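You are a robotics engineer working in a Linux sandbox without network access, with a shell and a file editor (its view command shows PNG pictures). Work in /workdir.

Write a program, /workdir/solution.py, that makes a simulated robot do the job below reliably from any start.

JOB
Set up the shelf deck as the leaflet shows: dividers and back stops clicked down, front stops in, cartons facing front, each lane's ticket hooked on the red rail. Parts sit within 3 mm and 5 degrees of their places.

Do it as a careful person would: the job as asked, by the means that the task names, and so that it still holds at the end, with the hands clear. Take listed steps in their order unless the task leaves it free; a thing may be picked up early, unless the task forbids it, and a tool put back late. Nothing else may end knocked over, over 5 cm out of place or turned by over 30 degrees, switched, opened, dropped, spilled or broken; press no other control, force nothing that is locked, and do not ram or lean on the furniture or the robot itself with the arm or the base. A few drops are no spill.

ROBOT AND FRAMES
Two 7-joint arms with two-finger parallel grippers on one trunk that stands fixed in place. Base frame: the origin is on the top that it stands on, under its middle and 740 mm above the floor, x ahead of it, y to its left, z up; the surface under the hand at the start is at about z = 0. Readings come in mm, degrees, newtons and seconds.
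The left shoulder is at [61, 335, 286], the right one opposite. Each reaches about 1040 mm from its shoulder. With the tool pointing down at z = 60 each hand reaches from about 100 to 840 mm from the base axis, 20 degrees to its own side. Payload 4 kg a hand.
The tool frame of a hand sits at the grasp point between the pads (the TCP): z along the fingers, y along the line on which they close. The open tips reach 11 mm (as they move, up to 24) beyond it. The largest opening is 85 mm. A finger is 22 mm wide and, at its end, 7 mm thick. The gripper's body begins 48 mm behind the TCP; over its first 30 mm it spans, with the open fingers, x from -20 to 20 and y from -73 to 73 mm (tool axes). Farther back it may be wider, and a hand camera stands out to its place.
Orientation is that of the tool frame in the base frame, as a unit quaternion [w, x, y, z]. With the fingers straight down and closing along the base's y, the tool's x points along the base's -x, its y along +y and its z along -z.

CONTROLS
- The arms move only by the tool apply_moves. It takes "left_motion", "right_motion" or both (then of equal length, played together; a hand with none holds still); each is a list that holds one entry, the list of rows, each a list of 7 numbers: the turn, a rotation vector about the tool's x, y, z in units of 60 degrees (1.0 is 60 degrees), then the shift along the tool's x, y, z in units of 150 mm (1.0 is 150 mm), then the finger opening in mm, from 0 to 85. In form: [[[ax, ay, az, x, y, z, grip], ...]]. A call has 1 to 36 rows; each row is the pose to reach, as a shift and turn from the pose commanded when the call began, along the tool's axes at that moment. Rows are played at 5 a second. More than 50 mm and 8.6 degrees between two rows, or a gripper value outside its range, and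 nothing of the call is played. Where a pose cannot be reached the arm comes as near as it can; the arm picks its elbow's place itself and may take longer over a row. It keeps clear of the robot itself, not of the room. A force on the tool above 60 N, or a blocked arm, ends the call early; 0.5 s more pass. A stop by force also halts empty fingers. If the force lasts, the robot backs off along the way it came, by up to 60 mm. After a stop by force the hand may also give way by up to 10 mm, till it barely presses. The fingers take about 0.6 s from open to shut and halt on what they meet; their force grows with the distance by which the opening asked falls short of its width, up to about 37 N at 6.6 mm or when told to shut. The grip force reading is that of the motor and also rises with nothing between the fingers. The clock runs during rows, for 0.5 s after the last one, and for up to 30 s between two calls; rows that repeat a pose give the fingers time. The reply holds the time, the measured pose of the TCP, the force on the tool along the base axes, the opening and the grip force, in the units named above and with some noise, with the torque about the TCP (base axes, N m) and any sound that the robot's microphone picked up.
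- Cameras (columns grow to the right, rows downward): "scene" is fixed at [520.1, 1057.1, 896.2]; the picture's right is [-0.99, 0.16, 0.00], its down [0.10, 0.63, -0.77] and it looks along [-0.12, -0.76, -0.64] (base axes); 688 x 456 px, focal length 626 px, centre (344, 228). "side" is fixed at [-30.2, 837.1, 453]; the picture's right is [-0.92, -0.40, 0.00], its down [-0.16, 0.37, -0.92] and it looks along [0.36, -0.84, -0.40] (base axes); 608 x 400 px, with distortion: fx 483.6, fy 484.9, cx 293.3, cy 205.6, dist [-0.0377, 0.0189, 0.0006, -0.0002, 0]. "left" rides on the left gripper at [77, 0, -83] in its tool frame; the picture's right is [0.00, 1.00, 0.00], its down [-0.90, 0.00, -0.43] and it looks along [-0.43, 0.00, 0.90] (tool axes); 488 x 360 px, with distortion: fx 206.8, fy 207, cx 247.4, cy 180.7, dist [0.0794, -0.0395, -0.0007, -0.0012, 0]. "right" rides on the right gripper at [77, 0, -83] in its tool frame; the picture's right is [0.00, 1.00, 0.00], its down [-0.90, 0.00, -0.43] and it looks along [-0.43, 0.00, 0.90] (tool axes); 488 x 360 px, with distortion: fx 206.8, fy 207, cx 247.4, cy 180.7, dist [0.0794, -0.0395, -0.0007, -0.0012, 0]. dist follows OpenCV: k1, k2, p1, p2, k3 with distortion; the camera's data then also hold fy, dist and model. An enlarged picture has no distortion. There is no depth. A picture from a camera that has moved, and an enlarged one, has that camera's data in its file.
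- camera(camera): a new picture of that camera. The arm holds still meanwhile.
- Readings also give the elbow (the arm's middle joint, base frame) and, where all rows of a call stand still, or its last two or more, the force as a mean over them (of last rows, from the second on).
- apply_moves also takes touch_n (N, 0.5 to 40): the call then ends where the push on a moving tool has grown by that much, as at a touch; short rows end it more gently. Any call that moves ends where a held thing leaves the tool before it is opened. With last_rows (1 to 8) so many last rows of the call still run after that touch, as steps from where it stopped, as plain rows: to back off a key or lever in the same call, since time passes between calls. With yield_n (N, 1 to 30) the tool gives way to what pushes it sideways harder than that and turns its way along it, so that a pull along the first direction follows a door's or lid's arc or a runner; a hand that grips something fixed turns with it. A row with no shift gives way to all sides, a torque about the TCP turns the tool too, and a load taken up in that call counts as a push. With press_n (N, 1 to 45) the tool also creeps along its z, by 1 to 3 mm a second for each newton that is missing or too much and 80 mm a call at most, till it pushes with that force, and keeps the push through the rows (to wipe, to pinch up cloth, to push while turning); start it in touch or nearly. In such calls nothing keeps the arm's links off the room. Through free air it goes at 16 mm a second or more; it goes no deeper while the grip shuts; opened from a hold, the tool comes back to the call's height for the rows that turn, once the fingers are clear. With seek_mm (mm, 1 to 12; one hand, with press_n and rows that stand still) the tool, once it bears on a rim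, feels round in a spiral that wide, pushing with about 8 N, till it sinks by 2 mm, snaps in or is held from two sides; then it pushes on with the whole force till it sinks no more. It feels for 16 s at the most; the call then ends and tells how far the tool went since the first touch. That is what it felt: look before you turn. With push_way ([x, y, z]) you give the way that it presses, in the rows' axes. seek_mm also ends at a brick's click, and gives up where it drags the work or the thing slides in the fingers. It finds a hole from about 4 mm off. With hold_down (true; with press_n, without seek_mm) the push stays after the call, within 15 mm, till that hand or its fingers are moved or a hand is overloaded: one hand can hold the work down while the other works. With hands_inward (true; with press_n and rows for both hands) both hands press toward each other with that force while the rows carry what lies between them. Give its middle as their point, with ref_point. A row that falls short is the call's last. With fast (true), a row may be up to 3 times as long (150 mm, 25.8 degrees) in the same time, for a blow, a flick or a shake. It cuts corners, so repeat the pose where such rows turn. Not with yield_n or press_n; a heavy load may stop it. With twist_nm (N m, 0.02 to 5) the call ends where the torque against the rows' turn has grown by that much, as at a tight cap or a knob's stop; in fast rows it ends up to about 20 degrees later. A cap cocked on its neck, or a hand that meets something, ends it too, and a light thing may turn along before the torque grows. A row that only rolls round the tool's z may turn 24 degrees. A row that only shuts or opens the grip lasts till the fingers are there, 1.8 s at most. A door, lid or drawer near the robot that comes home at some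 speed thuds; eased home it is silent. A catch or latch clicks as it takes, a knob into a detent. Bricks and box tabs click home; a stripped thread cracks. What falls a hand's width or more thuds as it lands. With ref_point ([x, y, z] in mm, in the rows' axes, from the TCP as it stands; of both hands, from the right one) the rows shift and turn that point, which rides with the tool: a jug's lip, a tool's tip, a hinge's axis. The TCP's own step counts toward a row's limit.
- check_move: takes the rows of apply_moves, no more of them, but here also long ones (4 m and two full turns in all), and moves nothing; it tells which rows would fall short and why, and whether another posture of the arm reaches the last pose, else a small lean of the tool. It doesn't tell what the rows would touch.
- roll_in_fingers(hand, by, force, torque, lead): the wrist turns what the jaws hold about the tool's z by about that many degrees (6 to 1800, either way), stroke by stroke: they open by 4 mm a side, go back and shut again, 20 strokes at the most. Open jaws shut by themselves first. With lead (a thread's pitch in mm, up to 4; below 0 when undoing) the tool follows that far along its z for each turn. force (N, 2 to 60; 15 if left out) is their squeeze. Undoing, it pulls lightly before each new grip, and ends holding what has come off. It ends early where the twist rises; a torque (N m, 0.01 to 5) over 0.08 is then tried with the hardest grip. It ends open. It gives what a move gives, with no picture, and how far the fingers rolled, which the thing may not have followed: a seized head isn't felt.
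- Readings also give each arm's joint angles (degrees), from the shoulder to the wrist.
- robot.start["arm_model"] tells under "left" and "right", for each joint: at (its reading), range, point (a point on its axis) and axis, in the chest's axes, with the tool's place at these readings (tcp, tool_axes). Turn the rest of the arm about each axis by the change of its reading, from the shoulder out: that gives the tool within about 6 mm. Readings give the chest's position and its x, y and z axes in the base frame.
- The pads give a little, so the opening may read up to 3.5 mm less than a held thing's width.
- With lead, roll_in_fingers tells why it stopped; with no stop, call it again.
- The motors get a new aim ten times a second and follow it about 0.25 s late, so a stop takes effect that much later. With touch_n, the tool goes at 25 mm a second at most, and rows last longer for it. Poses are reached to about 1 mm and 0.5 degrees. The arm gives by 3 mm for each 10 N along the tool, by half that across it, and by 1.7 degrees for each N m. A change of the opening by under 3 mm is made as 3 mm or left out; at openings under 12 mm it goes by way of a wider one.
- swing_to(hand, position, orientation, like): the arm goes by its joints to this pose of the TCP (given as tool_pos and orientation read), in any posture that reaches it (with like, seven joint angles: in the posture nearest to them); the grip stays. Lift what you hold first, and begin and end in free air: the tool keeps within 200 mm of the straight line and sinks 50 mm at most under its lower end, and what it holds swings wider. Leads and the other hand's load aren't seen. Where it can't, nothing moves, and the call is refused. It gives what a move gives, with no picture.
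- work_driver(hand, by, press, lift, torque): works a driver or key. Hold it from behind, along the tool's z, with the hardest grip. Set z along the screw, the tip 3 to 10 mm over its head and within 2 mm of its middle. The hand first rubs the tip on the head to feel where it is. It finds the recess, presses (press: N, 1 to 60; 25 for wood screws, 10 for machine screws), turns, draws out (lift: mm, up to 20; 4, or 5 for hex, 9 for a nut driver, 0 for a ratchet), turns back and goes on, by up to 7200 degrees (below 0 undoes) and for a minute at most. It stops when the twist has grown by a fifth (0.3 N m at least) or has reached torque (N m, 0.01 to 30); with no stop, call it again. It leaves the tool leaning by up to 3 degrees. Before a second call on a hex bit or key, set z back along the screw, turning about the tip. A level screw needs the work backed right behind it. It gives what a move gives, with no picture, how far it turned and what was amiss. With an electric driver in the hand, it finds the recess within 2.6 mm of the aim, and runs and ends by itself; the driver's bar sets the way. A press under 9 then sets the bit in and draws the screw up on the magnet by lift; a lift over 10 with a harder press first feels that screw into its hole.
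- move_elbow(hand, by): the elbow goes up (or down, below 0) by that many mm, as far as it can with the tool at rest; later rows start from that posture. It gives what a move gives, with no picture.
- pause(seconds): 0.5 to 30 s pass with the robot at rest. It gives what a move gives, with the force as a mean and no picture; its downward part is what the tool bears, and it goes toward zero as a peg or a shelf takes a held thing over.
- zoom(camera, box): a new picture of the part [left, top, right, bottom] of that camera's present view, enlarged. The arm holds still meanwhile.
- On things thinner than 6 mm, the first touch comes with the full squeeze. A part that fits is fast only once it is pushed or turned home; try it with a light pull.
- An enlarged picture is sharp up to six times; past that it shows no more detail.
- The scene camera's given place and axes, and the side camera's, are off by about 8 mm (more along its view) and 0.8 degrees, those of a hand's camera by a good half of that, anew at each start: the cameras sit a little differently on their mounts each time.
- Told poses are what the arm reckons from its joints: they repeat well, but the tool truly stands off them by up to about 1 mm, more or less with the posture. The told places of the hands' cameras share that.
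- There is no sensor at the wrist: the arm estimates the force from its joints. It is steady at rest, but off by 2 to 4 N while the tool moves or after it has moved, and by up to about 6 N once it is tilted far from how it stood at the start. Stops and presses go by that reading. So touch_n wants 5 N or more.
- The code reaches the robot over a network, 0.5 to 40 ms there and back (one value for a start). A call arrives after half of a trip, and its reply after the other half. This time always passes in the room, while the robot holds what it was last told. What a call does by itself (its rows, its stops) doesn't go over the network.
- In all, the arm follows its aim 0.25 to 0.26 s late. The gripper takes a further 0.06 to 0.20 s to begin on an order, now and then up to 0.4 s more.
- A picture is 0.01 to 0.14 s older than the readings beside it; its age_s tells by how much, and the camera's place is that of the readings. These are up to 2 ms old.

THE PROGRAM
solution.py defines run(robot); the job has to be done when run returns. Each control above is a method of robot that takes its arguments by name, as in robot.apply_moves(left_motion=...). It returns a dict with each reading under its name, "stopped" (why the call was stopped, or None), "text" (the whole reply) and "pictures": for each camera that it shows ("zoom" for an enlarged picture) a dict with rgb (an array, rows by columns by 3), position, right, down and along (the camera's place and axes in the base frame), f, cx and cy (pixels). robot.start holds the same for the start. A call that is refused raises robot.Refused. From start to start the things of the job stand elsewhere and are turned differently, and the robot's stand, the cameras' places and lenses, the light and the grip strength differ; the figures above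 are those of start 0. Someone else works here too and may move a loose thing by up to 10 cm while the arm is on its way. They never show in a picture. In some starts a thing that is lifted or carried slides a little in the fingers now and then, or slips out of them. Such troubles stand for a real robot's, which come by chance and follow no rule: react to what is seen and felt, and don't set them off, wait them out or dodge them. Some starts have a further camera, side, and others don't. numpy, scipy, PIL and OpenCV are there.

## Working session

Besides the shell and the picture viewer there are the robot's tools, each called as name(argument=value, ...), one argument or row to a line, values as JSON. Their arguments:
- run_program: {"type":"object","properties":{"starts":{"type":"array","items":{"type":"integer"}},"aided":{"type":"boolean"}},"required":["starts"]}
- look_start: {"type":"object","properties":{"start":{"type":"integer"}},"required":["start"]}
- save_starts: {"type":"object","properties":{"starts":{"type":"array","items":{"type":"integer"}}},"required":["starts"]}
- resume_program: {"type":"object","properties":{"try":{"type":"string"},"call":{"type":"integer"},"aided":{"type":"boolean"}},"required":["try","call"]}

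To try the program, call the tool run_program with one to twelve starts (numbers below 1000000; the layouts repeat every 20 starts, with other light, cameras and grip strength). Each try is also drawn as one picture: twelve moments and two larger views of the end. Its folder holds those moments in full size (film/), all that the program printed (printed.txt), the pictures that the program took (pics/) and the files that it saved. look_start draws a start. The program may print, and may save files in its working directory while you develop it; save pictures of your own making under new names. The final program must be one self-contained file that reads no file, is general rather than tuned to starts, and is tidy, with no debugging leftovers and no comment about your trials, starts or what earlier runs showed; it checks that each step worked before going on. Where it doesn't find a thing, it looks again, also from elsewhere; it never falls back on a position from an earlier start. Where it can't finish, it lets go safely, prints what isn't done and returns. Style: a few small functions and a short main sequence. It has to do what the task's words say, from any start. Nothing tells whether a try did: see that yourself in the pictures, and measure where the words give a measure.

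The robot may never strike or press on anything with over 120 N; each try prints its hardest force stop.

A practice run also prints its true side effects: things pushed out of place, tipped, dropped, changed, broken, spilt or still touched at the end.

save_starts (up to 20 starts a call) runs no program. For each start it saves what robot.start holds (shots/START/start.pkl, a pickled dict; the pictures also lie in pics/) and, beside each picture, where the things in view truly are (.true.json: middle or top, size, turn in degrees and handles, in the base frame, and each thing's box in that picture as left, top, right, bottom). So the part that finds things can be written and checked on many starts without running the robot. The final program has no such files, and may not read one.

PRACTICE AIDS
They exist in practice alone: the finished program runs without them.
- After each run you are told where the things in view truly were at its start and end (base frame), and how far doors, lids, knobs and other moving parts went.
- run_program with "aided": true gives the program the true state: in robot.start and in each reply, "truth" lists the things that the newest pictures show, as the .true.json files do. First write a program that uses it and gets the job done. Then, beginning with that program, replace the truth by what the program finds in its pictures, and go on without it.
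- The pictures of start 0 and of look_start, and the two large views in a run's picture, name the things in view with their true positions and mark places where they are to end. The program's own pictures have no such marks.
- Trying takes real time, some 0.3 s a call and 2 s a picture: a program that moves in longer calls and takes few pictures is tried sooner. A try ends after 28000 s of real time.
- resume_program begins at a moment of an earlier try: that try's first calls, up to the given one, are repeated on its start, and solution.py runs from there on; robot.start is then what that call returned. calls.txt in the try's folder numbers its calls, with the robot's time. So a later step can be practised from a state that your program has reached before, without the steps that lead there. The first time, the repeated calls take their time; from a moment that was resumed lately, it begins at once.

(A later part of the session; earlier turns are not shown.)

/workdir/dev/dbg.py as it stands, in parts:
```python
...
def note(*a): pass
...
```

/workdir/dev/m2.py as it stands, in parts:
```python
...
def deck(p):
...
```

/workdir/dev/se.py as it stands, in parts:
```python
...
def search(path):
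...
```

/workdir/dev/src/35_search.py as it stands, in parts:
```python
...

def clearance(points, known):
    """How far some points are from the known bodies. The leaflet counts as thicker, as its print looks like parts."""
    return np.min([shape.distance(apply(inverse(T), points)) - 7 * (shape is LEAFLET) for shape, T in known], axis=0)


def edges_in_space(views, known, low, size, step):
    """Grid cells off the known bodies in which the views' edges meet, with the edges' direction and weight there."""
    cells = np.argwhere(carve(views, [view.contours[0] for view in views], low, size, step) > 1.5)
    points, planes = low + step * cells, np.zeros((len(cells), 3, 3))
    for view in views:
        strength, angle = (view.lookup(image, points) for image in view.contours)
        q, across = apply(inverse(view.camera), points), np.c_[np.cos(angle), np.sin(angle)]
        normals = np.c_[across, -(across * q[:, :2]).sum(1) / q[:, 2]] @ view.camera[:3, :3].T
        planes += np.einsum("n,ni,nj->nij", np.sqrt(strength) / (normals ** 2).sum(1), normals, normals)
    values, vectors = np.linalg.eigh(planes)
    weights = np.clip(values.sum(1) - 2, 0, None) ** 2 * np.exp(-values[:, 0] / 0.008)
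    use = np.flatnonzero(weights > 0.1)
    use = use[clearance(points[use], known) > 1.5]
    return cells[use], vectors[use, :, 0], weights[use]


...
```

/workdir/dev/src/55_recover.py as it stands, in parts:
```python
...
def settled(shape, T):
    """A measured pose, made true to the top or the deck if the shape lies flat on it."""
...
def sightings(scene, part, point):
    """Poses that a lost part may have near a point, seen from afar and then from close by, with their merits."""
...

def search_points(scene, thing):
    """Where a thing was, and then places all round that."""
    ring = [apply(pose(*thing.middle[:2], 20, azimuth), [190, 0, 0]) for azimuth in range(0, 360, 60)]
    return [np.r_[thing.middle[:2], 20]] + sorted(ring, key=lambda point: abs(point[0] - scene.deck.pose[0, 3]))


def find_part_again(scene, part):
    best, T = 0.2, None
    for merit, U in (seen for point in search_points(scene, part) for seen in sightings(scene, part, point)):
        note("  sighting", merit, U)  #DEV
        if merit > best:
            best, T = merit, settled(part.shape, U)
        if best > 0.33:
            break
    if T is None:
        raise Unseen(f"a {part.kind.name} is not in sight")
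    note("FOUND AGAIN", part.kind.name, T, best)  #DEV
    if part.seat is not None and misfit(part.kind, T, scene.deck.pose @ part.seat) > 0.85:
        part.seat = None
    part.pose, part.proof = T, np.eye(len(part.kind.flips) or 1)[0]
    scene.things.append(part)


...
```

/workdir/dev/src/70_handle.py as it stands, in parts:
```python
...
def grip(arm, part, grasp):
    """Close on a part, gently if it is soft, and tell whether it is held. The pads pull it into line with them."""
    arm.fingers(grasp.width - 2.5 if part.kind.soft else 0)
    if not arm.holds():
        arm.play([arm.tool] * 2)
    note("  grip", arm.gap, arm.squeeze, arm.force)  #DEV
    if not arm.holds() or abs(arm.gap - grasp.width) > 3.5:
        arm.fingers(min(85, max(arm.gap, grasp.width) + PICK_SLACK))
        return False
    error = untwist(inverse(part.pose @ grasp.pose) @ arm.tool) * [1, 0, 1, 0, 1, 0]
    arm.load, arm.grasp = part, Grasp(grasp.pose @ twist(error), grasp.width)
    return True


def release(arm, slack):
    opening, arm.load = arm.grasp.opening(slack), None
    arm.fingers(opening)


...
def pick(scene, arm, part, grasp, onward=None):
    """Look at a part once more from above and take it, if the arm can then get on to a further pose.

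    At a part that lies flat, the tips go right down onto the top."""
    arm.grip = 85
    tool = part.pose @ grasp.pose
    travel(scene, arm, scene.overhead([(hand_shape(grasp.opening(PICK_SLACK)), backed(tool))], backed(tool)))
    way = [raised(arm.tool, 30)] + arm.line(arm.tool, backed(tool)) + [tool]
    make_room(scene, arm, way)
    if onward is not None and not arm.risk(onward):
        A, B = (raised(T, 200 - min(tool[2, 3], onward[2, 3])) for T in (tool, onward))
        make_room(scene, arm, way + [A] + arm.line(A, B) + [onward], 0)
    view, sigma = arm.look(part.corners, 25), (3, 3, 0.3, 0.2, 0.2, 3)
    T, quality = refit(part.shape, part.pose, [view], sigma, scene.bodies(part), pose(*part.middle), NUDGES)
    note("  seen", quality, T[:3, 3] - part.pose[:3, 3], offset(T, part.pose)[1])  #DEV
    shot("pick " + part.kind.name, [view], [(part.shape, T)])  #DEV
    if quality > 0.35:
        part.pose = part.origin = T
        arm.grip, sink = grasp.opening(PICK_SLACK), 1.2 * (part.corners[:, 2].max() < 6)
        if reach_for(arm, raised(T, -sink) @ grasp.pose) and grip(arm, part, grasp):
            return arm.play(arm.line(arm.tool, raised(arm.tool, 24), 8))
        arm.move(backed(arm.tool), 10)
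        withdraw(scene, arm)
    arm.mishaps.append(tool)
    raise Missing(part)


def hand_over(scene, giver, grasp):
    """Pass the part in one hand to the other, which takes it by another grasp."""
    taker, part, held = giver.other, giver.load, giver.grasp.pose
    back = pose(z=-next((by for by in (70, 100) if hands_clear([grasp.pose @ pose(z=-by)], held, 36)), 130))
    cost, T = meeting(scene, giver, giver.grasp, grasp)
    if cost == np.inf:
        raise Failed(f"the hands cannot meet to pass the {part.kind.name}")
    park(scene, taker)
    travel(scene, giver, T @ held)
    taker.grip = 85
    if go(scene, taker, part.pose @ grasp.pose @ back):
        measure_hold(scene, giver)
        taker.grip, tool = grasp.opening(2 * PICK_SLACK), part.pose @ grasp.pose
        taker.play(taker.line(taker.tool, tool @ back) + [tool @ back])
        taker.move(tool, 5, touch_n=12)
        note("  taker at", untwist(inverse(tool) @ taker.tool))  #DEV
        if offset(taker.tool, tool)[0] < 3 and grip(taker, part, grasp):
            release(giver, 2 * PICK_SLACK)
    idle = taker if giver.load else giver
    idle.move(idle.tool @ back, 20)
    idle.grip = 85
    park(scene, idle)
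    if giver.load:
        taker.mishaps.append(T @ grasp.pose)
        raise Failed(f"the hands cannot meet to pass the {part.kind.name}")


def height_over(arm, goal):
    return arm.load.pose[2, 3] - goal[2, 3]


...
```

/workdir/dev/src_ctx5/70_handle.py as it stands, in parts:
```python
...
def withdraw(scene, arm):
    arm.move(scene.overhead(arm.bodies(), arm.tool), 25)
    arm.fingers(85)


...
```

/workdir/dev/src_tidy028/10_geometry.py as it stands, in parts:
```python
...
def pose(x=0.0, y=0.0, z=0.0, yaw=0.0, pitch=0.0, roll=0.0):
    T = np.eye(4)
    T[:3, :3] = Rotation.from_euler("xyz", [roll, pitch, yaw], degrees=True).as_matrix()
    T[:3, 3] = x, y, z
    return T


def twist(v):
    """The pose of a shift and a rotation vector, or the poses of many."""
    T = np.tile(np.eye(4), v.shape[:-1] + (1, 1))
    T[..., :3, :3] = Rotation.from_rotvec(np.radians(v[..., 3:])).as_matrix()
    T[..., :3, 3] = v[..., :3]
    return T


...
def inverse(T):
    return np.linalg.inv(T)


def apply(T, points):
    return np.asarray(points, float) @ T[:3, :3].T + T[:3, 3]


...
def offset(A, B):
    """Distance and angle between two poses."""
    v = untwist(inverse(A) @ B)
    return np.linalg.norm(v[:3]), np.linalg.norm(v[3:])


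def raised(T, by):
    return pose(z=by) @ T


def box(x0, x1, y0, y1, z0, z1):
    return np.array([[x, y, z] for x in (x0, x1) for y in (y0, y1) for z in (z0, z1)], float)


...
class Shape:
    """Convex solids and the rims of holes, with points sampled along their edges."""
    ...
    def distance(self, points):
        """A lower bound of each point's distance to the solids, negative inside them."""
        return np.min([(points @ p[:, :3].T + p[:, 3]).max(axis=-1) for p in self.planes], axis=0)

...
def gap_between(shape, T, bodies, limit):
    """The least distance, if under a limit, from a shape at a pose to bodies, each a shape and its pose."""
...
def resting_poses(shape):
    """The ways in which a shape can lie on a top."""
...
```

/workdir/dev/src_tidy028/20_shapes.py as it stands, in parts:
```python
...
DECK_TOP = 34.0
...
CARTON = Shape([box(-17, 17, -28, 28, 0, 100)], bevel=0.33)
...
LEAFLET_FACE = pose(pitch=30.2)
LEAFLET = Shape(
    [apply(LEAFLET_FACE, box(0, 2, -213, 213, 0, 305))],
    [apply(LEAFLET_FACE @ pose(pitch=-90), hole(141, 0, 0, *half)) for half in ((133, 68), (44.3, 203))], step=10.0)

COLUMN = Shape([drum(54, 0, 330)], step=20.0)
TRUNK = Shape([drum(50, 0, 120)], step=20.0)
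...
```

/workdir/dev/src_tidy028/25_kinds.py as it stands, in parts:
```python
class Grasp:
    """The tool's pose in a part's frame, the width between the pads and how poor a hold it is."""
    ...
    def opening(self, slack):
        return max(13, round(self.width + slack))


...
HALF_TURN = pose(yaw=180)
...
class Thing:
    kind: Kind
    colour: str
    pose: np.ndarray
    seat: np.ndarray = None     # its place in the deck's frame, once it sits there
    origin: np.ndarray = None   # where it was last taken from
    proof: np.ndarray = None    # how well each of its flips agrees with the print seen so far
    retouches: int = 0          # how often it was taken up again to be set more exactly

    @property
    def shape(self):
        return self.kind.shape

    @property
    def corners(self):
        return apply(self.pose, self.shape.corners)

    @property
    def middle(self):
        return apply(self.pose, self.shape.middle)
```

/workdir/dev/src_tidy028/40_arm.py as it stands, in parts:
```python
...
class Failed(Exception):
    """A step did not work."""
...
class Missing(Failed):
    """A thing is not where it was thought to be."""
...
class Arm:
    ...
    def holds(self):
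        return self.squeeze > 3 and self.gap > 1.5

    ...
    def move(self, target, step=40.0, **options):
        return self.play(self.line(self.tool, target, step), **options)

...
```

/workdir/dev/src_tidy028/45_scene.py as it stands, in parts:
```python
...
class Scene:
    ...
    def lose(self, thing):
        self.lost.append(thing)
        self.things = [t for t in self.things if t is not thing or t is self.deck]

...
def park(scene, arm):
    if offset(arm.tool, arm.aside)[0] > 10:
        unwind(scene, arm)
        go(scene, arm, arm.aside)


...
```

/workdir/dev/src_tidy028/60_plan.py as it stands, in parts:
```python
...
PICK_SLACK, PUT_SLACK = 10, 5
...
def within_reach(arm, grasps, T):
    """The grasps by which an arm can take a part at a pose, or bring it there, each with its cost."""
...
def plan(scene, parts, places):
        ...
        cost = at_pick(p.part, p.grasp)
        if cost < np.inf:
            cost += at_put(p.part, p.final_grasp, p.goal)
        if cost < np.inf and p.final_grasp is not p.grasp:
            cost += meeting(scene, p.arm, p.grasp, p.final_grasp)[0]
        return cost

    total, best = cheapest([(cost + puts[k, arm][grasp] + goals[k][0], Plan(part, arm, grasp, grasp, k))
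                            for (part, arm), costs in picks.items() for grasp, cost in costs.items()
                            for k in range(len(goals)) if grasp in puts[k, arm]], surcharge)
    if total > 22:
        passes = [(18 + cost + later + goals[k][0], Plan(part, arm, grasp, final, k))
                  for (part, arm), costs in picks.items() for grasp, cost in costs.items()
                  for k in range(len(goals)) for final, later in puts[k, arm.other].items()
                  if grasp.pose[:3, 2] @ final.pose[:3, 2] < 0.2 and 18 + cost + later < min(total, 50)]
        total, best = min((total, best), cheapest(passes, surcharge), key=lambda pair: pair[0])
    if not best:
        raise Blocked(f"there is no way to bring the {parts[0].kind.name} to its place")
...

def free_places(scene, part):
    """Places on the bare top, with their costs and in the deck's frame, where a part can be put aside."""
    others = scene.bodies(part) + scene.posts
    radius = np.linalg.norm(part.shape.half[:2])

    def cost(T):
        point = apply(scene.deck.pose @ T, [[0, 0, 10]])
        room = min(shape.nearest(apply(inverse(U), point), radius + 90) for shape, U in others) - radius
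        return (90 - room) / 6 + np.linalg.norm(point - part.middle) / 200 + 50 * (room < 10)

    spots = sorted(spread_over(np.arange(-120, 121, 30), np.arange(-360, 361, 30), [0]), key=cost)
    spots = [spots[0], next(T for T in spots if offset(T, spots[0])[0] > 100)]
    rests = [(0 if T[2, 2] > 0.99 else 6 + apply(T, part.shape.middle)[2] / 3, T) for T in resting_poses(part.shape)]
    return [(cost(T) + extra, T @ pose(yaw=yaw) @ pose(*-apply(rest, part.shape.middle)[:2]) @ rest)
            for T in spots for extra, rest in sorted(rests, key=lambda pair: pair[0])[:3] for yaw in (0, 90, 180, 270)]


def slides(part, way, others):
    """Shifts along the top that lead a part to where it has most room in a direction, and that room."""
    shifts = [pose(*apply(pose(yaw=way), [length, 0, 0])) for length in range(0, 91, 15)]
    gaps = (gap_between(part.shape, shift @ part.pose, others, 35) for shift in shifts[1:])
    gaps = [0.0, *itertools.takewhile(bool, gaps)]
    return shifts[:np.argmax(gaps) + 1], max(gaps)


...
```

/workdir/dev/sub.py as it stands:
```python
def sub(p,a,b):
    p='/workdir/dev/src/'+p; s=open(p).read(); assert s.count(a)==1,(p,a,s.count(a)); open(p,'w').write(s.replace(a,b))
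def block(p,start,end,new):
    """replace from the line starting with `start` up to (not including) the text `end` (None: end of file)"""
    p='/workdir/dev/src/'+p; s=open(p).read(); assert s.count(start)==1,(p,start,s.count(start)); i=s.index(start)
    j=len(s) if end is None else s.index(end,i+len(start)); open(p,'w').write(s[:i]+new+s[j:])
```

```bash
cd /workdir; cat runs/02[1-8]_start*/log.txt | grep 'FOUND AGAIN' | python3 -c "
import sys,re,collections,numpy as np
d=collections.defaultdict(list)
for l in sys.stdin:
    m=re.search(r'FOUND AGAIN (.*?) \[.*\] ([\d.]+)',l); d[m.group(1)].append(float(m.group(2)))
for k,v in d.items(): print(k,len(v),np.percentile(v,[0,10,25,50,90]).round(2))
"
cat > /tmp/e.py <<'EOF'
import sys; sys.path.insert(0,'dev')
from sub import sub, block
f='70_handle.py'
block(f,'''        if offset(taker.tool, tool)[0] < 3 and grip(taker, part, grasp):
''','def height_over','''        if offset(taker.tool, tool)[0] < 3:
            change_hands(giver, grasp)
    idle = giver if taker.load else taker
    idle.move(idle.tool @ back, 20)
    idle.grip = 85
    park(scene, idle)
    if giver.load:
        taker.mishaps.append(T @ grasp.pose)
        raise Failed(f"the hands cannot meet to pass the {part.kind.name}")
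    if not taker.load:
        raise Missing(part)


''')
sub(f,'''def hand_over(''','''def change_hands(giver, grasp):
    """Close the other hand on a held part, which may pull it out of this one, and let go if the other has it."""
    part, giver.load = giver.load, None
    if grip(giver.other, part, grasp):
        release(giver, 2 * PICK_SLACK)
    elif giver.holds():
        giver.load = part


def hand_over(''')
sub(f,'sink = grasp.opening(PICK_SLACK), 1.2 * (part.corners[:, 2].max() < 6)','sink = grasp.opening(PICK_SLACK), 1.2 * part.lies_flat')
sub(f,'''    arm.load, arm.grasp = part, Grasp(grasp.pose @ twist(error), grasp.width)
''','''    arm.load, arm.grasp, part.lost_at = part, Grasp(grasp.pose @ twist(error), grasp.width), None
''')
sub(f,'''    withdraw(scene, arm)
    scene.lose(part)


def drag''','''    withdraw(scene, arm)
    part.put_aside = True
    scene.lose(part)


def drag''')
f='25_kinds.py'
sub(f,'''    retouches: int = 0          # how often it was taken up again to be set more exactly
''','''    lost_at: np.ndarray = None  # where it went missing, until it is in a hand again
    retouches: int = 0          # how often it was taken up again to be set more exactly
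    put_aside: bool = False
''')
sub(f,'''        return apply(self.pose, self.shape.middle)
''','''        return apply(self.pose, self.shape.middle)

    @property
    def lies_flat(self):
        """Whether it stands so little over the top that only the very tips of the fingers can hold it."""
        return self.corners[:, 2].max() < 6
''')
f='20_shapes.py'
sub(f,'''COLUMN = ''','''# Print can look like the edges of parts, so these bodies count as larger when parts are looked for.
PADDED = {LEAFLET: Shape([apply(LEAFLET_FACE, box(-7, 250, -213, 213, -10, 305))], step=50.0),
          CARTON: Shape([box(-20.5, 20.5, -31.5, 31.5, -3.5, 103.5)], step=50.0)}

COLUMN = ''')
f='35_search.py'
block(f,'def clearance','def edges_in_space','''def clearance(points, known):
    return np.min([PADDED.get(shape, shape).distance(apply(inverse(T), points)) for shape, T in known], axis=0)


''')
f='55_recover.py'
block(f,'def search_points','    if T is None','''def search_points(scene, point):
    """A point, and then places all round it."""
    ring = [apply(pose(*point[:2], 20, azimuth), [190, 0, 0]) for azimuth in range(0, 360, 60)]
    return [np.r_[point[:2], 20]] + sorted(ring, key=lambda place: abs(place[0] - scene.deck.pose[0, 3]))


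def find_part_again(scene, part):
    """Search round the place where a part was lost. If the last sighting led nowhere, the next must be clearer."""
    if part.lost_at is None:
        part.lost_at, enough = part.middle, 0.33
    else:
        enough = 0.5
    points = search_points(scene, part.lost_at)
    if np.linalg.norm((part.middle - part.lost_at)[:2]) > 40:
        points.insert(0, np.r_[part.middle[:2], 20])
    best, T = 0.2, None
    for merit, U in (seen for point in points for seen in sightings(scene, part, point)):
        note("  sighting", merit, U)  #DEV
        if merit > best:
            best, T = merit, settled(part.shape, U)
        if best > enough:
            break
''')
sub(f,'search_points(scene, thing):','search_points(scene, thing.middle):')
f='60_plan.py'
sub(f,'''                  for (part, arm), costs in picks.items() for grasp, cost in costs.items()
                  for k in range(len(goals)) for final''','''                  for (part, arm), costs in picks.items() if part.put_aside or not part.lies_flat
                  for grasp, cost in costs.items()
                  for k in range(len(goals)) for final''')
sub(f,'''    gaps = (gap_between(part.shape, shift @ part.pose, others, 35) for shift in shifts[1:])
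''','''    gaps = (gap_between(part.shape, raised(shift @ part.pose, 2), others, 35) for shift in shifts[1:])
''')
block(f,'''    rests = [(0 if T[2, 2]''','def slides','''    rests = [(0 if T[2, 2] > 0.99 else 6 + apply(T, part.shape.middle)[2] / 3, T) for T in resting_poses(part.shape)]
    places = [(cost(T) + extra, T @ pose(yaw=yaw) @ pose(*-apply(rest, part.shape.middle)[:2]) @ rest)
              for T in spots for extra, rest in sorted(rests, key=lambda pair: pair[0])[:3] for yaw in (0, 90, 180, 270)]
    return [(cost + onward_cost(scene, part.kind, scene.deck.pose @ T), T) for cost, T in places]


''')
sub(f,'''def free_places(''','''def onward_cost(scene, kind, T):
    """Roughly how hard it will be to bring a part from a pose onto the deck with one hand."""
    costs = [20.0]
    for arm, turn in itertools.product(scene.arms, [pose()] + kind.two_sided * [HALF_TURN]):
        picks = within_reach(arm, [grasp for grasp in kind.grasps if grasp.cost < 5], T)
        puts = within_reach(arm, picks, raised(scene.deck.pose @ turn, DECK_TOP))
        costs += [picks[grasp] + cost for grasp, cost in puts.items()]
    return min(costs)


def free_places(''')
EOF
python3 /tmp/e.py; sh dev/build.sh; python3 dev/lint.py; grep -h 'plan front' runs/028_start*/log.txt | grep -v HANDOVER | grep ' -90.0 \| -8[5-9]' | grep 'w 4' | cut -c1-220
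```

```text
back stop 16 [0.68 0.7  0.78 0.8  0.86]
front stop 35 [0.41 0.48 0.64 0.71 0.82]
carton 35 [0.56 0.7  0.74 0.77 0.86]
ticket 13 [0.49 0.5  0.53 0.56 0.68]
divider 19 [0.33 0.34 0.38 0.4  0.45]
2100 lines
undefined: [] unused: []
unused members: [] ['lanes']
long lines: [2049, 2051, 2090, 2091, 2097, 2098]
3192 c1335 1883.4 plan front stop None [422.8 -68.1 1.00 0.00 -90.0 -5.8] right total 27.8 w 46 pick [399.9 -65.8 21.3 -95.8 0.00 0.00] put [443.7 -139.7 21.2 -179.9 -0.01 -0.03]  crowd 3.6 2.00
2785 c1100 1556.5 plan front stop None [501.1 6.9 1.00 0.00 -90.0 90.4] left total 31.0 w 46 pick [501.3 -16.1 21.3 0.42 0.00 -0.00] put [352.3 530.1 21.4 -90.0 0.02 -0.01]  crowd 2.00 2.00
2823 c1114 1585.2 plan front stop None [501.1 6.9 1.00 0.00 -90.0 90.4] left total 31.7 w 46 pick [501.3 -16.1 21.3 0.42 0.00 -0.00] put [442.8 -69.9 21.2 -180.0 -0.01 -0.02]  crowd 2.00 2.07
3019 c1186 1702.6 plan front stop None [501.4 0.29 1.00 0.00 90.0 89.8] right total 37.2 w 46 pick [501.5 -22.7 21.3 0.18 0.00 -0.00] put [442.8 -69.9 21.2 -90.0 0.02 -0.01]  crowd 2.00 3.1
3383 c1332 1937.8 plan front stop None [425.6 10.2 1.00 0.00 -90.0 -143.3] left total 27.7 w 46 pick [444.0 23.9 21.3 126.7 0.00 -0.00] put [442.8 -69.9 21.2 -180.0 -0.01 -0.02]  crowd 2.00 2.07
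3549 c1394 2042.8 plan front stop None [425.2 9.1 1.00 0.00 90.0 -36.9] right total 32.8 w 46 pick [443.6 22.9 21.3 126.9 -0.00 -0.00] put [442.8 -69.9 21.2 -90.0 0.02 -0.01]  crowd 2.00 3.1
```

```bash
cd /workdir; ls dev/src; wc -l dev/src/*; diff -r dev/src_tidy028 dev/src
```

```text
10_geometry.py
20_shapes.py
25_kinds.py
30_vision.py
35_search.py
40_arm.py
45_scene.py
50_survey.py
55_recover.py
60_plan.py
70_handle.py
90_main.py
   182 dev/src/10_geometry.py
    66 dev/src/20_shapes.py
   112 dev/src/25_kinds.py
   213 dev/src/30_vision.py
   161 dev/src/35_search.py
   199 dev/src/40_arm.py
   138 dev/src/45_scene.py
   221 dev/src/50_survey.py
   130 dev/src/55_recover.py
   171 dev/src/60_plan.py
   287 dev/src/70_handle.py
   130 dev/src/90_main.py
  2010 total
diff -r dev/src_tidy028/20_shapes.py dev/src/20_shapes.py
30a31,34
> # Print can look like the edges of parts, so these bodies count as larger when parts are looked for.
> PADDED = {LEAFLET: Shape([apply(LEAFLET_FACE, box(-7, 250, -213, 213, -10, 305))], step=50.0),
>           CARTON: Shape([box(-20.5, 20.5, -31.5, 31.5, -3.5, 103.5)], step=50.0)}
> 
diff -r dev/src_tidy028/25_kinds.py dev/src/25_kinds.py
92a93
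>     lost_at: np.ndarray = None  # where it went missing, until it is in a hand again
93a95
>     put_aside: bool = False
105a108,112
> 
>     @property
>     def lies_flat(self):
>         """Whether it stands so little over the top that only the very tips of the fingers can hold it."""
>         return self.corners[:, 2].max() < 6
diff -r dev/src_tidy028/35_search.py dev/src/35_search.py
84a85,88
> def clearance(points, known):
>     return np.min([PADDED.get(shape, shape).distance(apply(inverse(T), points)) for shape, T in known], axis=0)
> 
> 
97,98c101
<     for shape, T in known:
<         use = use[shape.distance(apply(inverse(T), points[use])) > 1.5]
---
>     use = use[clearance(points[use], known) > 1.5]
diff -r dev/src_tidy028/55_recover.py dev/src/55_recover.py
36,37c36,38
<     depths = np.min([inside[:, 2]] + [other.distance(apply(inverse(U), inside)) for other, U in known], axis=0)
<     if (depths < -1).mean() > 0.35 or gap_between(shape, T, known, apply(T, shape.corners)[:, 2].min()) > 6:
---
>     sunk = np.minimum(inside[:, 2], clearance(inside, known)) < -1
>     supports = [(other, U) for other, U in known if other is not LEAFLET]
>     if sunk.mean() > 0.35 or gap_between(shape, T, supports, apply(T, shape.corners)[:, 2].min()) > 6:
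88,91c89,92
< def search_points(scene, thing):
<     """Where a thing was, and then places all round that."""
<     ring = [apply(pose(*thing.middle[:2], 20, azimuth), [190, 0, 0]) for azimuth in range(0, 360, 60)]
<     return [np.r_[thing.middle[:2], 20]] + sorted(ring, key=lambda point: abs(point[0] - scene.deck.pose[0, 3]))
---
> def search_points(scene, point):
>     """A point, and then places all round it."""
>     ring = [apply(pose(*point[:2], 20, azimuth), [190, 0, 0]) for azimuth in range(0, 360, 60)]
>     return [np.r_[point[:2], 20]] + sorted(ring, key=lambda place: abs(place[0] - scene.deck.pose[0, 3]))
94a96,103
>     """Search round the place where a part was lost. If the last sighting led nowhere, the next must be clearer."""
>     if part.lost_at is None:
>         part.lost_at, enough = part.middle, 0.33
>     else:
>         enough = 0.5
>     points = search_points(scene, part.lost_at)
>     if np.linalg.norm((part.middle - part.lost_at)[:2]) > 40:
>         points.insert(0, np.r_[part.middle[:2], 20])
96c105
<     for merit, U in (seen for point in search_points(scene, part) for seen in sightings(scene, part, point)):
---
>     for merit, U in (seen for point in points for seen in sightings(scene, part, point)):
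100c109
<         if best > 0.33:
---
>         if best > enough:
118c127
<     for point in search_points(scene, thing):
---
>     for point in search_points(scene, thing.middle):
diff -r dev/src_tidy028/60_plan.py dev/src/60_plan.py
104c104,105
<                   for (part, arm), costs in picks.items() for grasp, cost in costs.items()
---
>                   for (part, arm), costs in picks.items() if part.put_aside or not part.lies_flat
>                   for grasp, cost in costs.items()
113a115,124
> def onward_cost(scene, kind, T):
>     """Roughly how hard it will be to bring a part from a pose onto the deck with one hand."""
>     costs = [20.0]
>     for arm, turn in itertools.product(scene.arms, [pose()] + kind.two_sided * [HALF_TURN]):
>         picks = within_reach(arm, [grasp for grasp in kind.grasps if grasp.cost < 5], T)
>         puts = within_reach(arm, picks, raised(scene.deck.pose @ turn, DECK_TOP))
>         costs += [picks[grasp] + cost for grasp, cost in puts.items()]
>     return min(costs)
> 
> 
127,128c138,140
<     return [(cost(T) + extra, T @ pose(yaw=yaw) @ pose(*-apply(rest, part.shape.middle)[:2]) @ rest)
<             for T in spots for extra, rest in sorted(rests, key=lambda pair: pair[0])[:3] for yaw in (0, 90, 180, 270)]
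---
>     places = [(cost(T) + extra, T @ pose(yaw=yaw) @ pose(*-apply(rest, part.shape.middle)[:2]) @ rest)
>               for T in spots for extra, rest in sorted(rests, key=lambda pair: pair[0])[:3] for yaw in (0, 90, 180, 270)]
>     return [(cost + onward_cost(scene, part.kind, scene.deck.pose @ T), T) for cost, T in places]
134c146
<     gaps = (gap_between(part.shape, shift @ part.pose, others, 35) for shift in shifts[1:])
---
>     gaps = (gap_between(part.shape, raised(shift @ part.pose, 2), others, 35) for shift in shifts[1:])
diff -r dev/src_tidy028/70_handle.py dev/src/70_handle.py
91c91
<     arm.load, arm.grasp = part, Grasp(grasp.pose @ twist(error), grasp.width)
---
>     arm.load, arm.grasp, part.lost_at = part, Grasp(grasp.pose @ twist(error), grasp.width), None
109c109,111
<     """Look at a part once more from above and take it, if the arm can then get on to a further pose."""
---
>     """Look at a part once more from above and take it, if the arm can then get on to a further pose.
> 
>     At a part that lies flat, the tips go right down onto the top."""
124,125c126,127
<         arm.grip = grasp.opening(PICK_SLACK)
<         if reach_for(arm, T @ grasp.pose) and grip(arm, part, grasp):
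---
>         arm.grip, sink = grasp.opening(PICK_SLACK), 1.2 * part.lies_flat
>         if reach_for(arm, raised(T, -sink) @ grasp.pose) and grip(arm, part, grasp):
132a135,143
> def change_hands(giver, grasp):
>     """Close the other hand on a held part, which may pull it out of this one, and let go if the other has it."""
>     part, giver.load = giver.load, None
>     if grip(giver.other, part, grasp):
>         release(giver, 2 * PICK_SLACK)
>     elif giver.holds():
>         giver.load = part
> 
> 
135c146,147
<     taker, part, back = giver.other, giver.load, pose(z=-70)
---
>     taker, part, held = giver.other, giver.load, giver.grasp.pose
>     back = pose(z=-next((by for by in (70, 100) if hands_clear([grasp.pose @ pose(z=-by)], held, 36)), 130))
140c152
<     travel(scene, giver, T @ giver.grasp.pose)
---
>     travel(scene, giver, T @ held)
148,150c160,162
<         if offset(taker.tool, tool)[0] < 3 and grip(taker, part, grasp):
<             release(giver, 2 * PICK_SLACK)
<     idle = taker if giver.load else giver
---
>         if offset(taker.tool, tool)[0] < 3:
>             change_hands(giver, grasp)
>     idle = giver if taker.load else taker
156a169,170
>     if not taker.load:
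>         raise Missing(part)
228a243
>     part.put_aside = True
diff -r dev/src_tidy028/90_main.py dev/src/90_main.py
3c3
< ATTEMPTS = 14
---
> ATTEMPTS = 20
42c42
<     for part in [part for part in parts if not held and not part.kind.soft]:
---
>     for part in [part for part in parts if not held and part.corners[:, 2].max() < 80]:
46a47,48
>     if not held:
>         raise Missing(parts[0])
```

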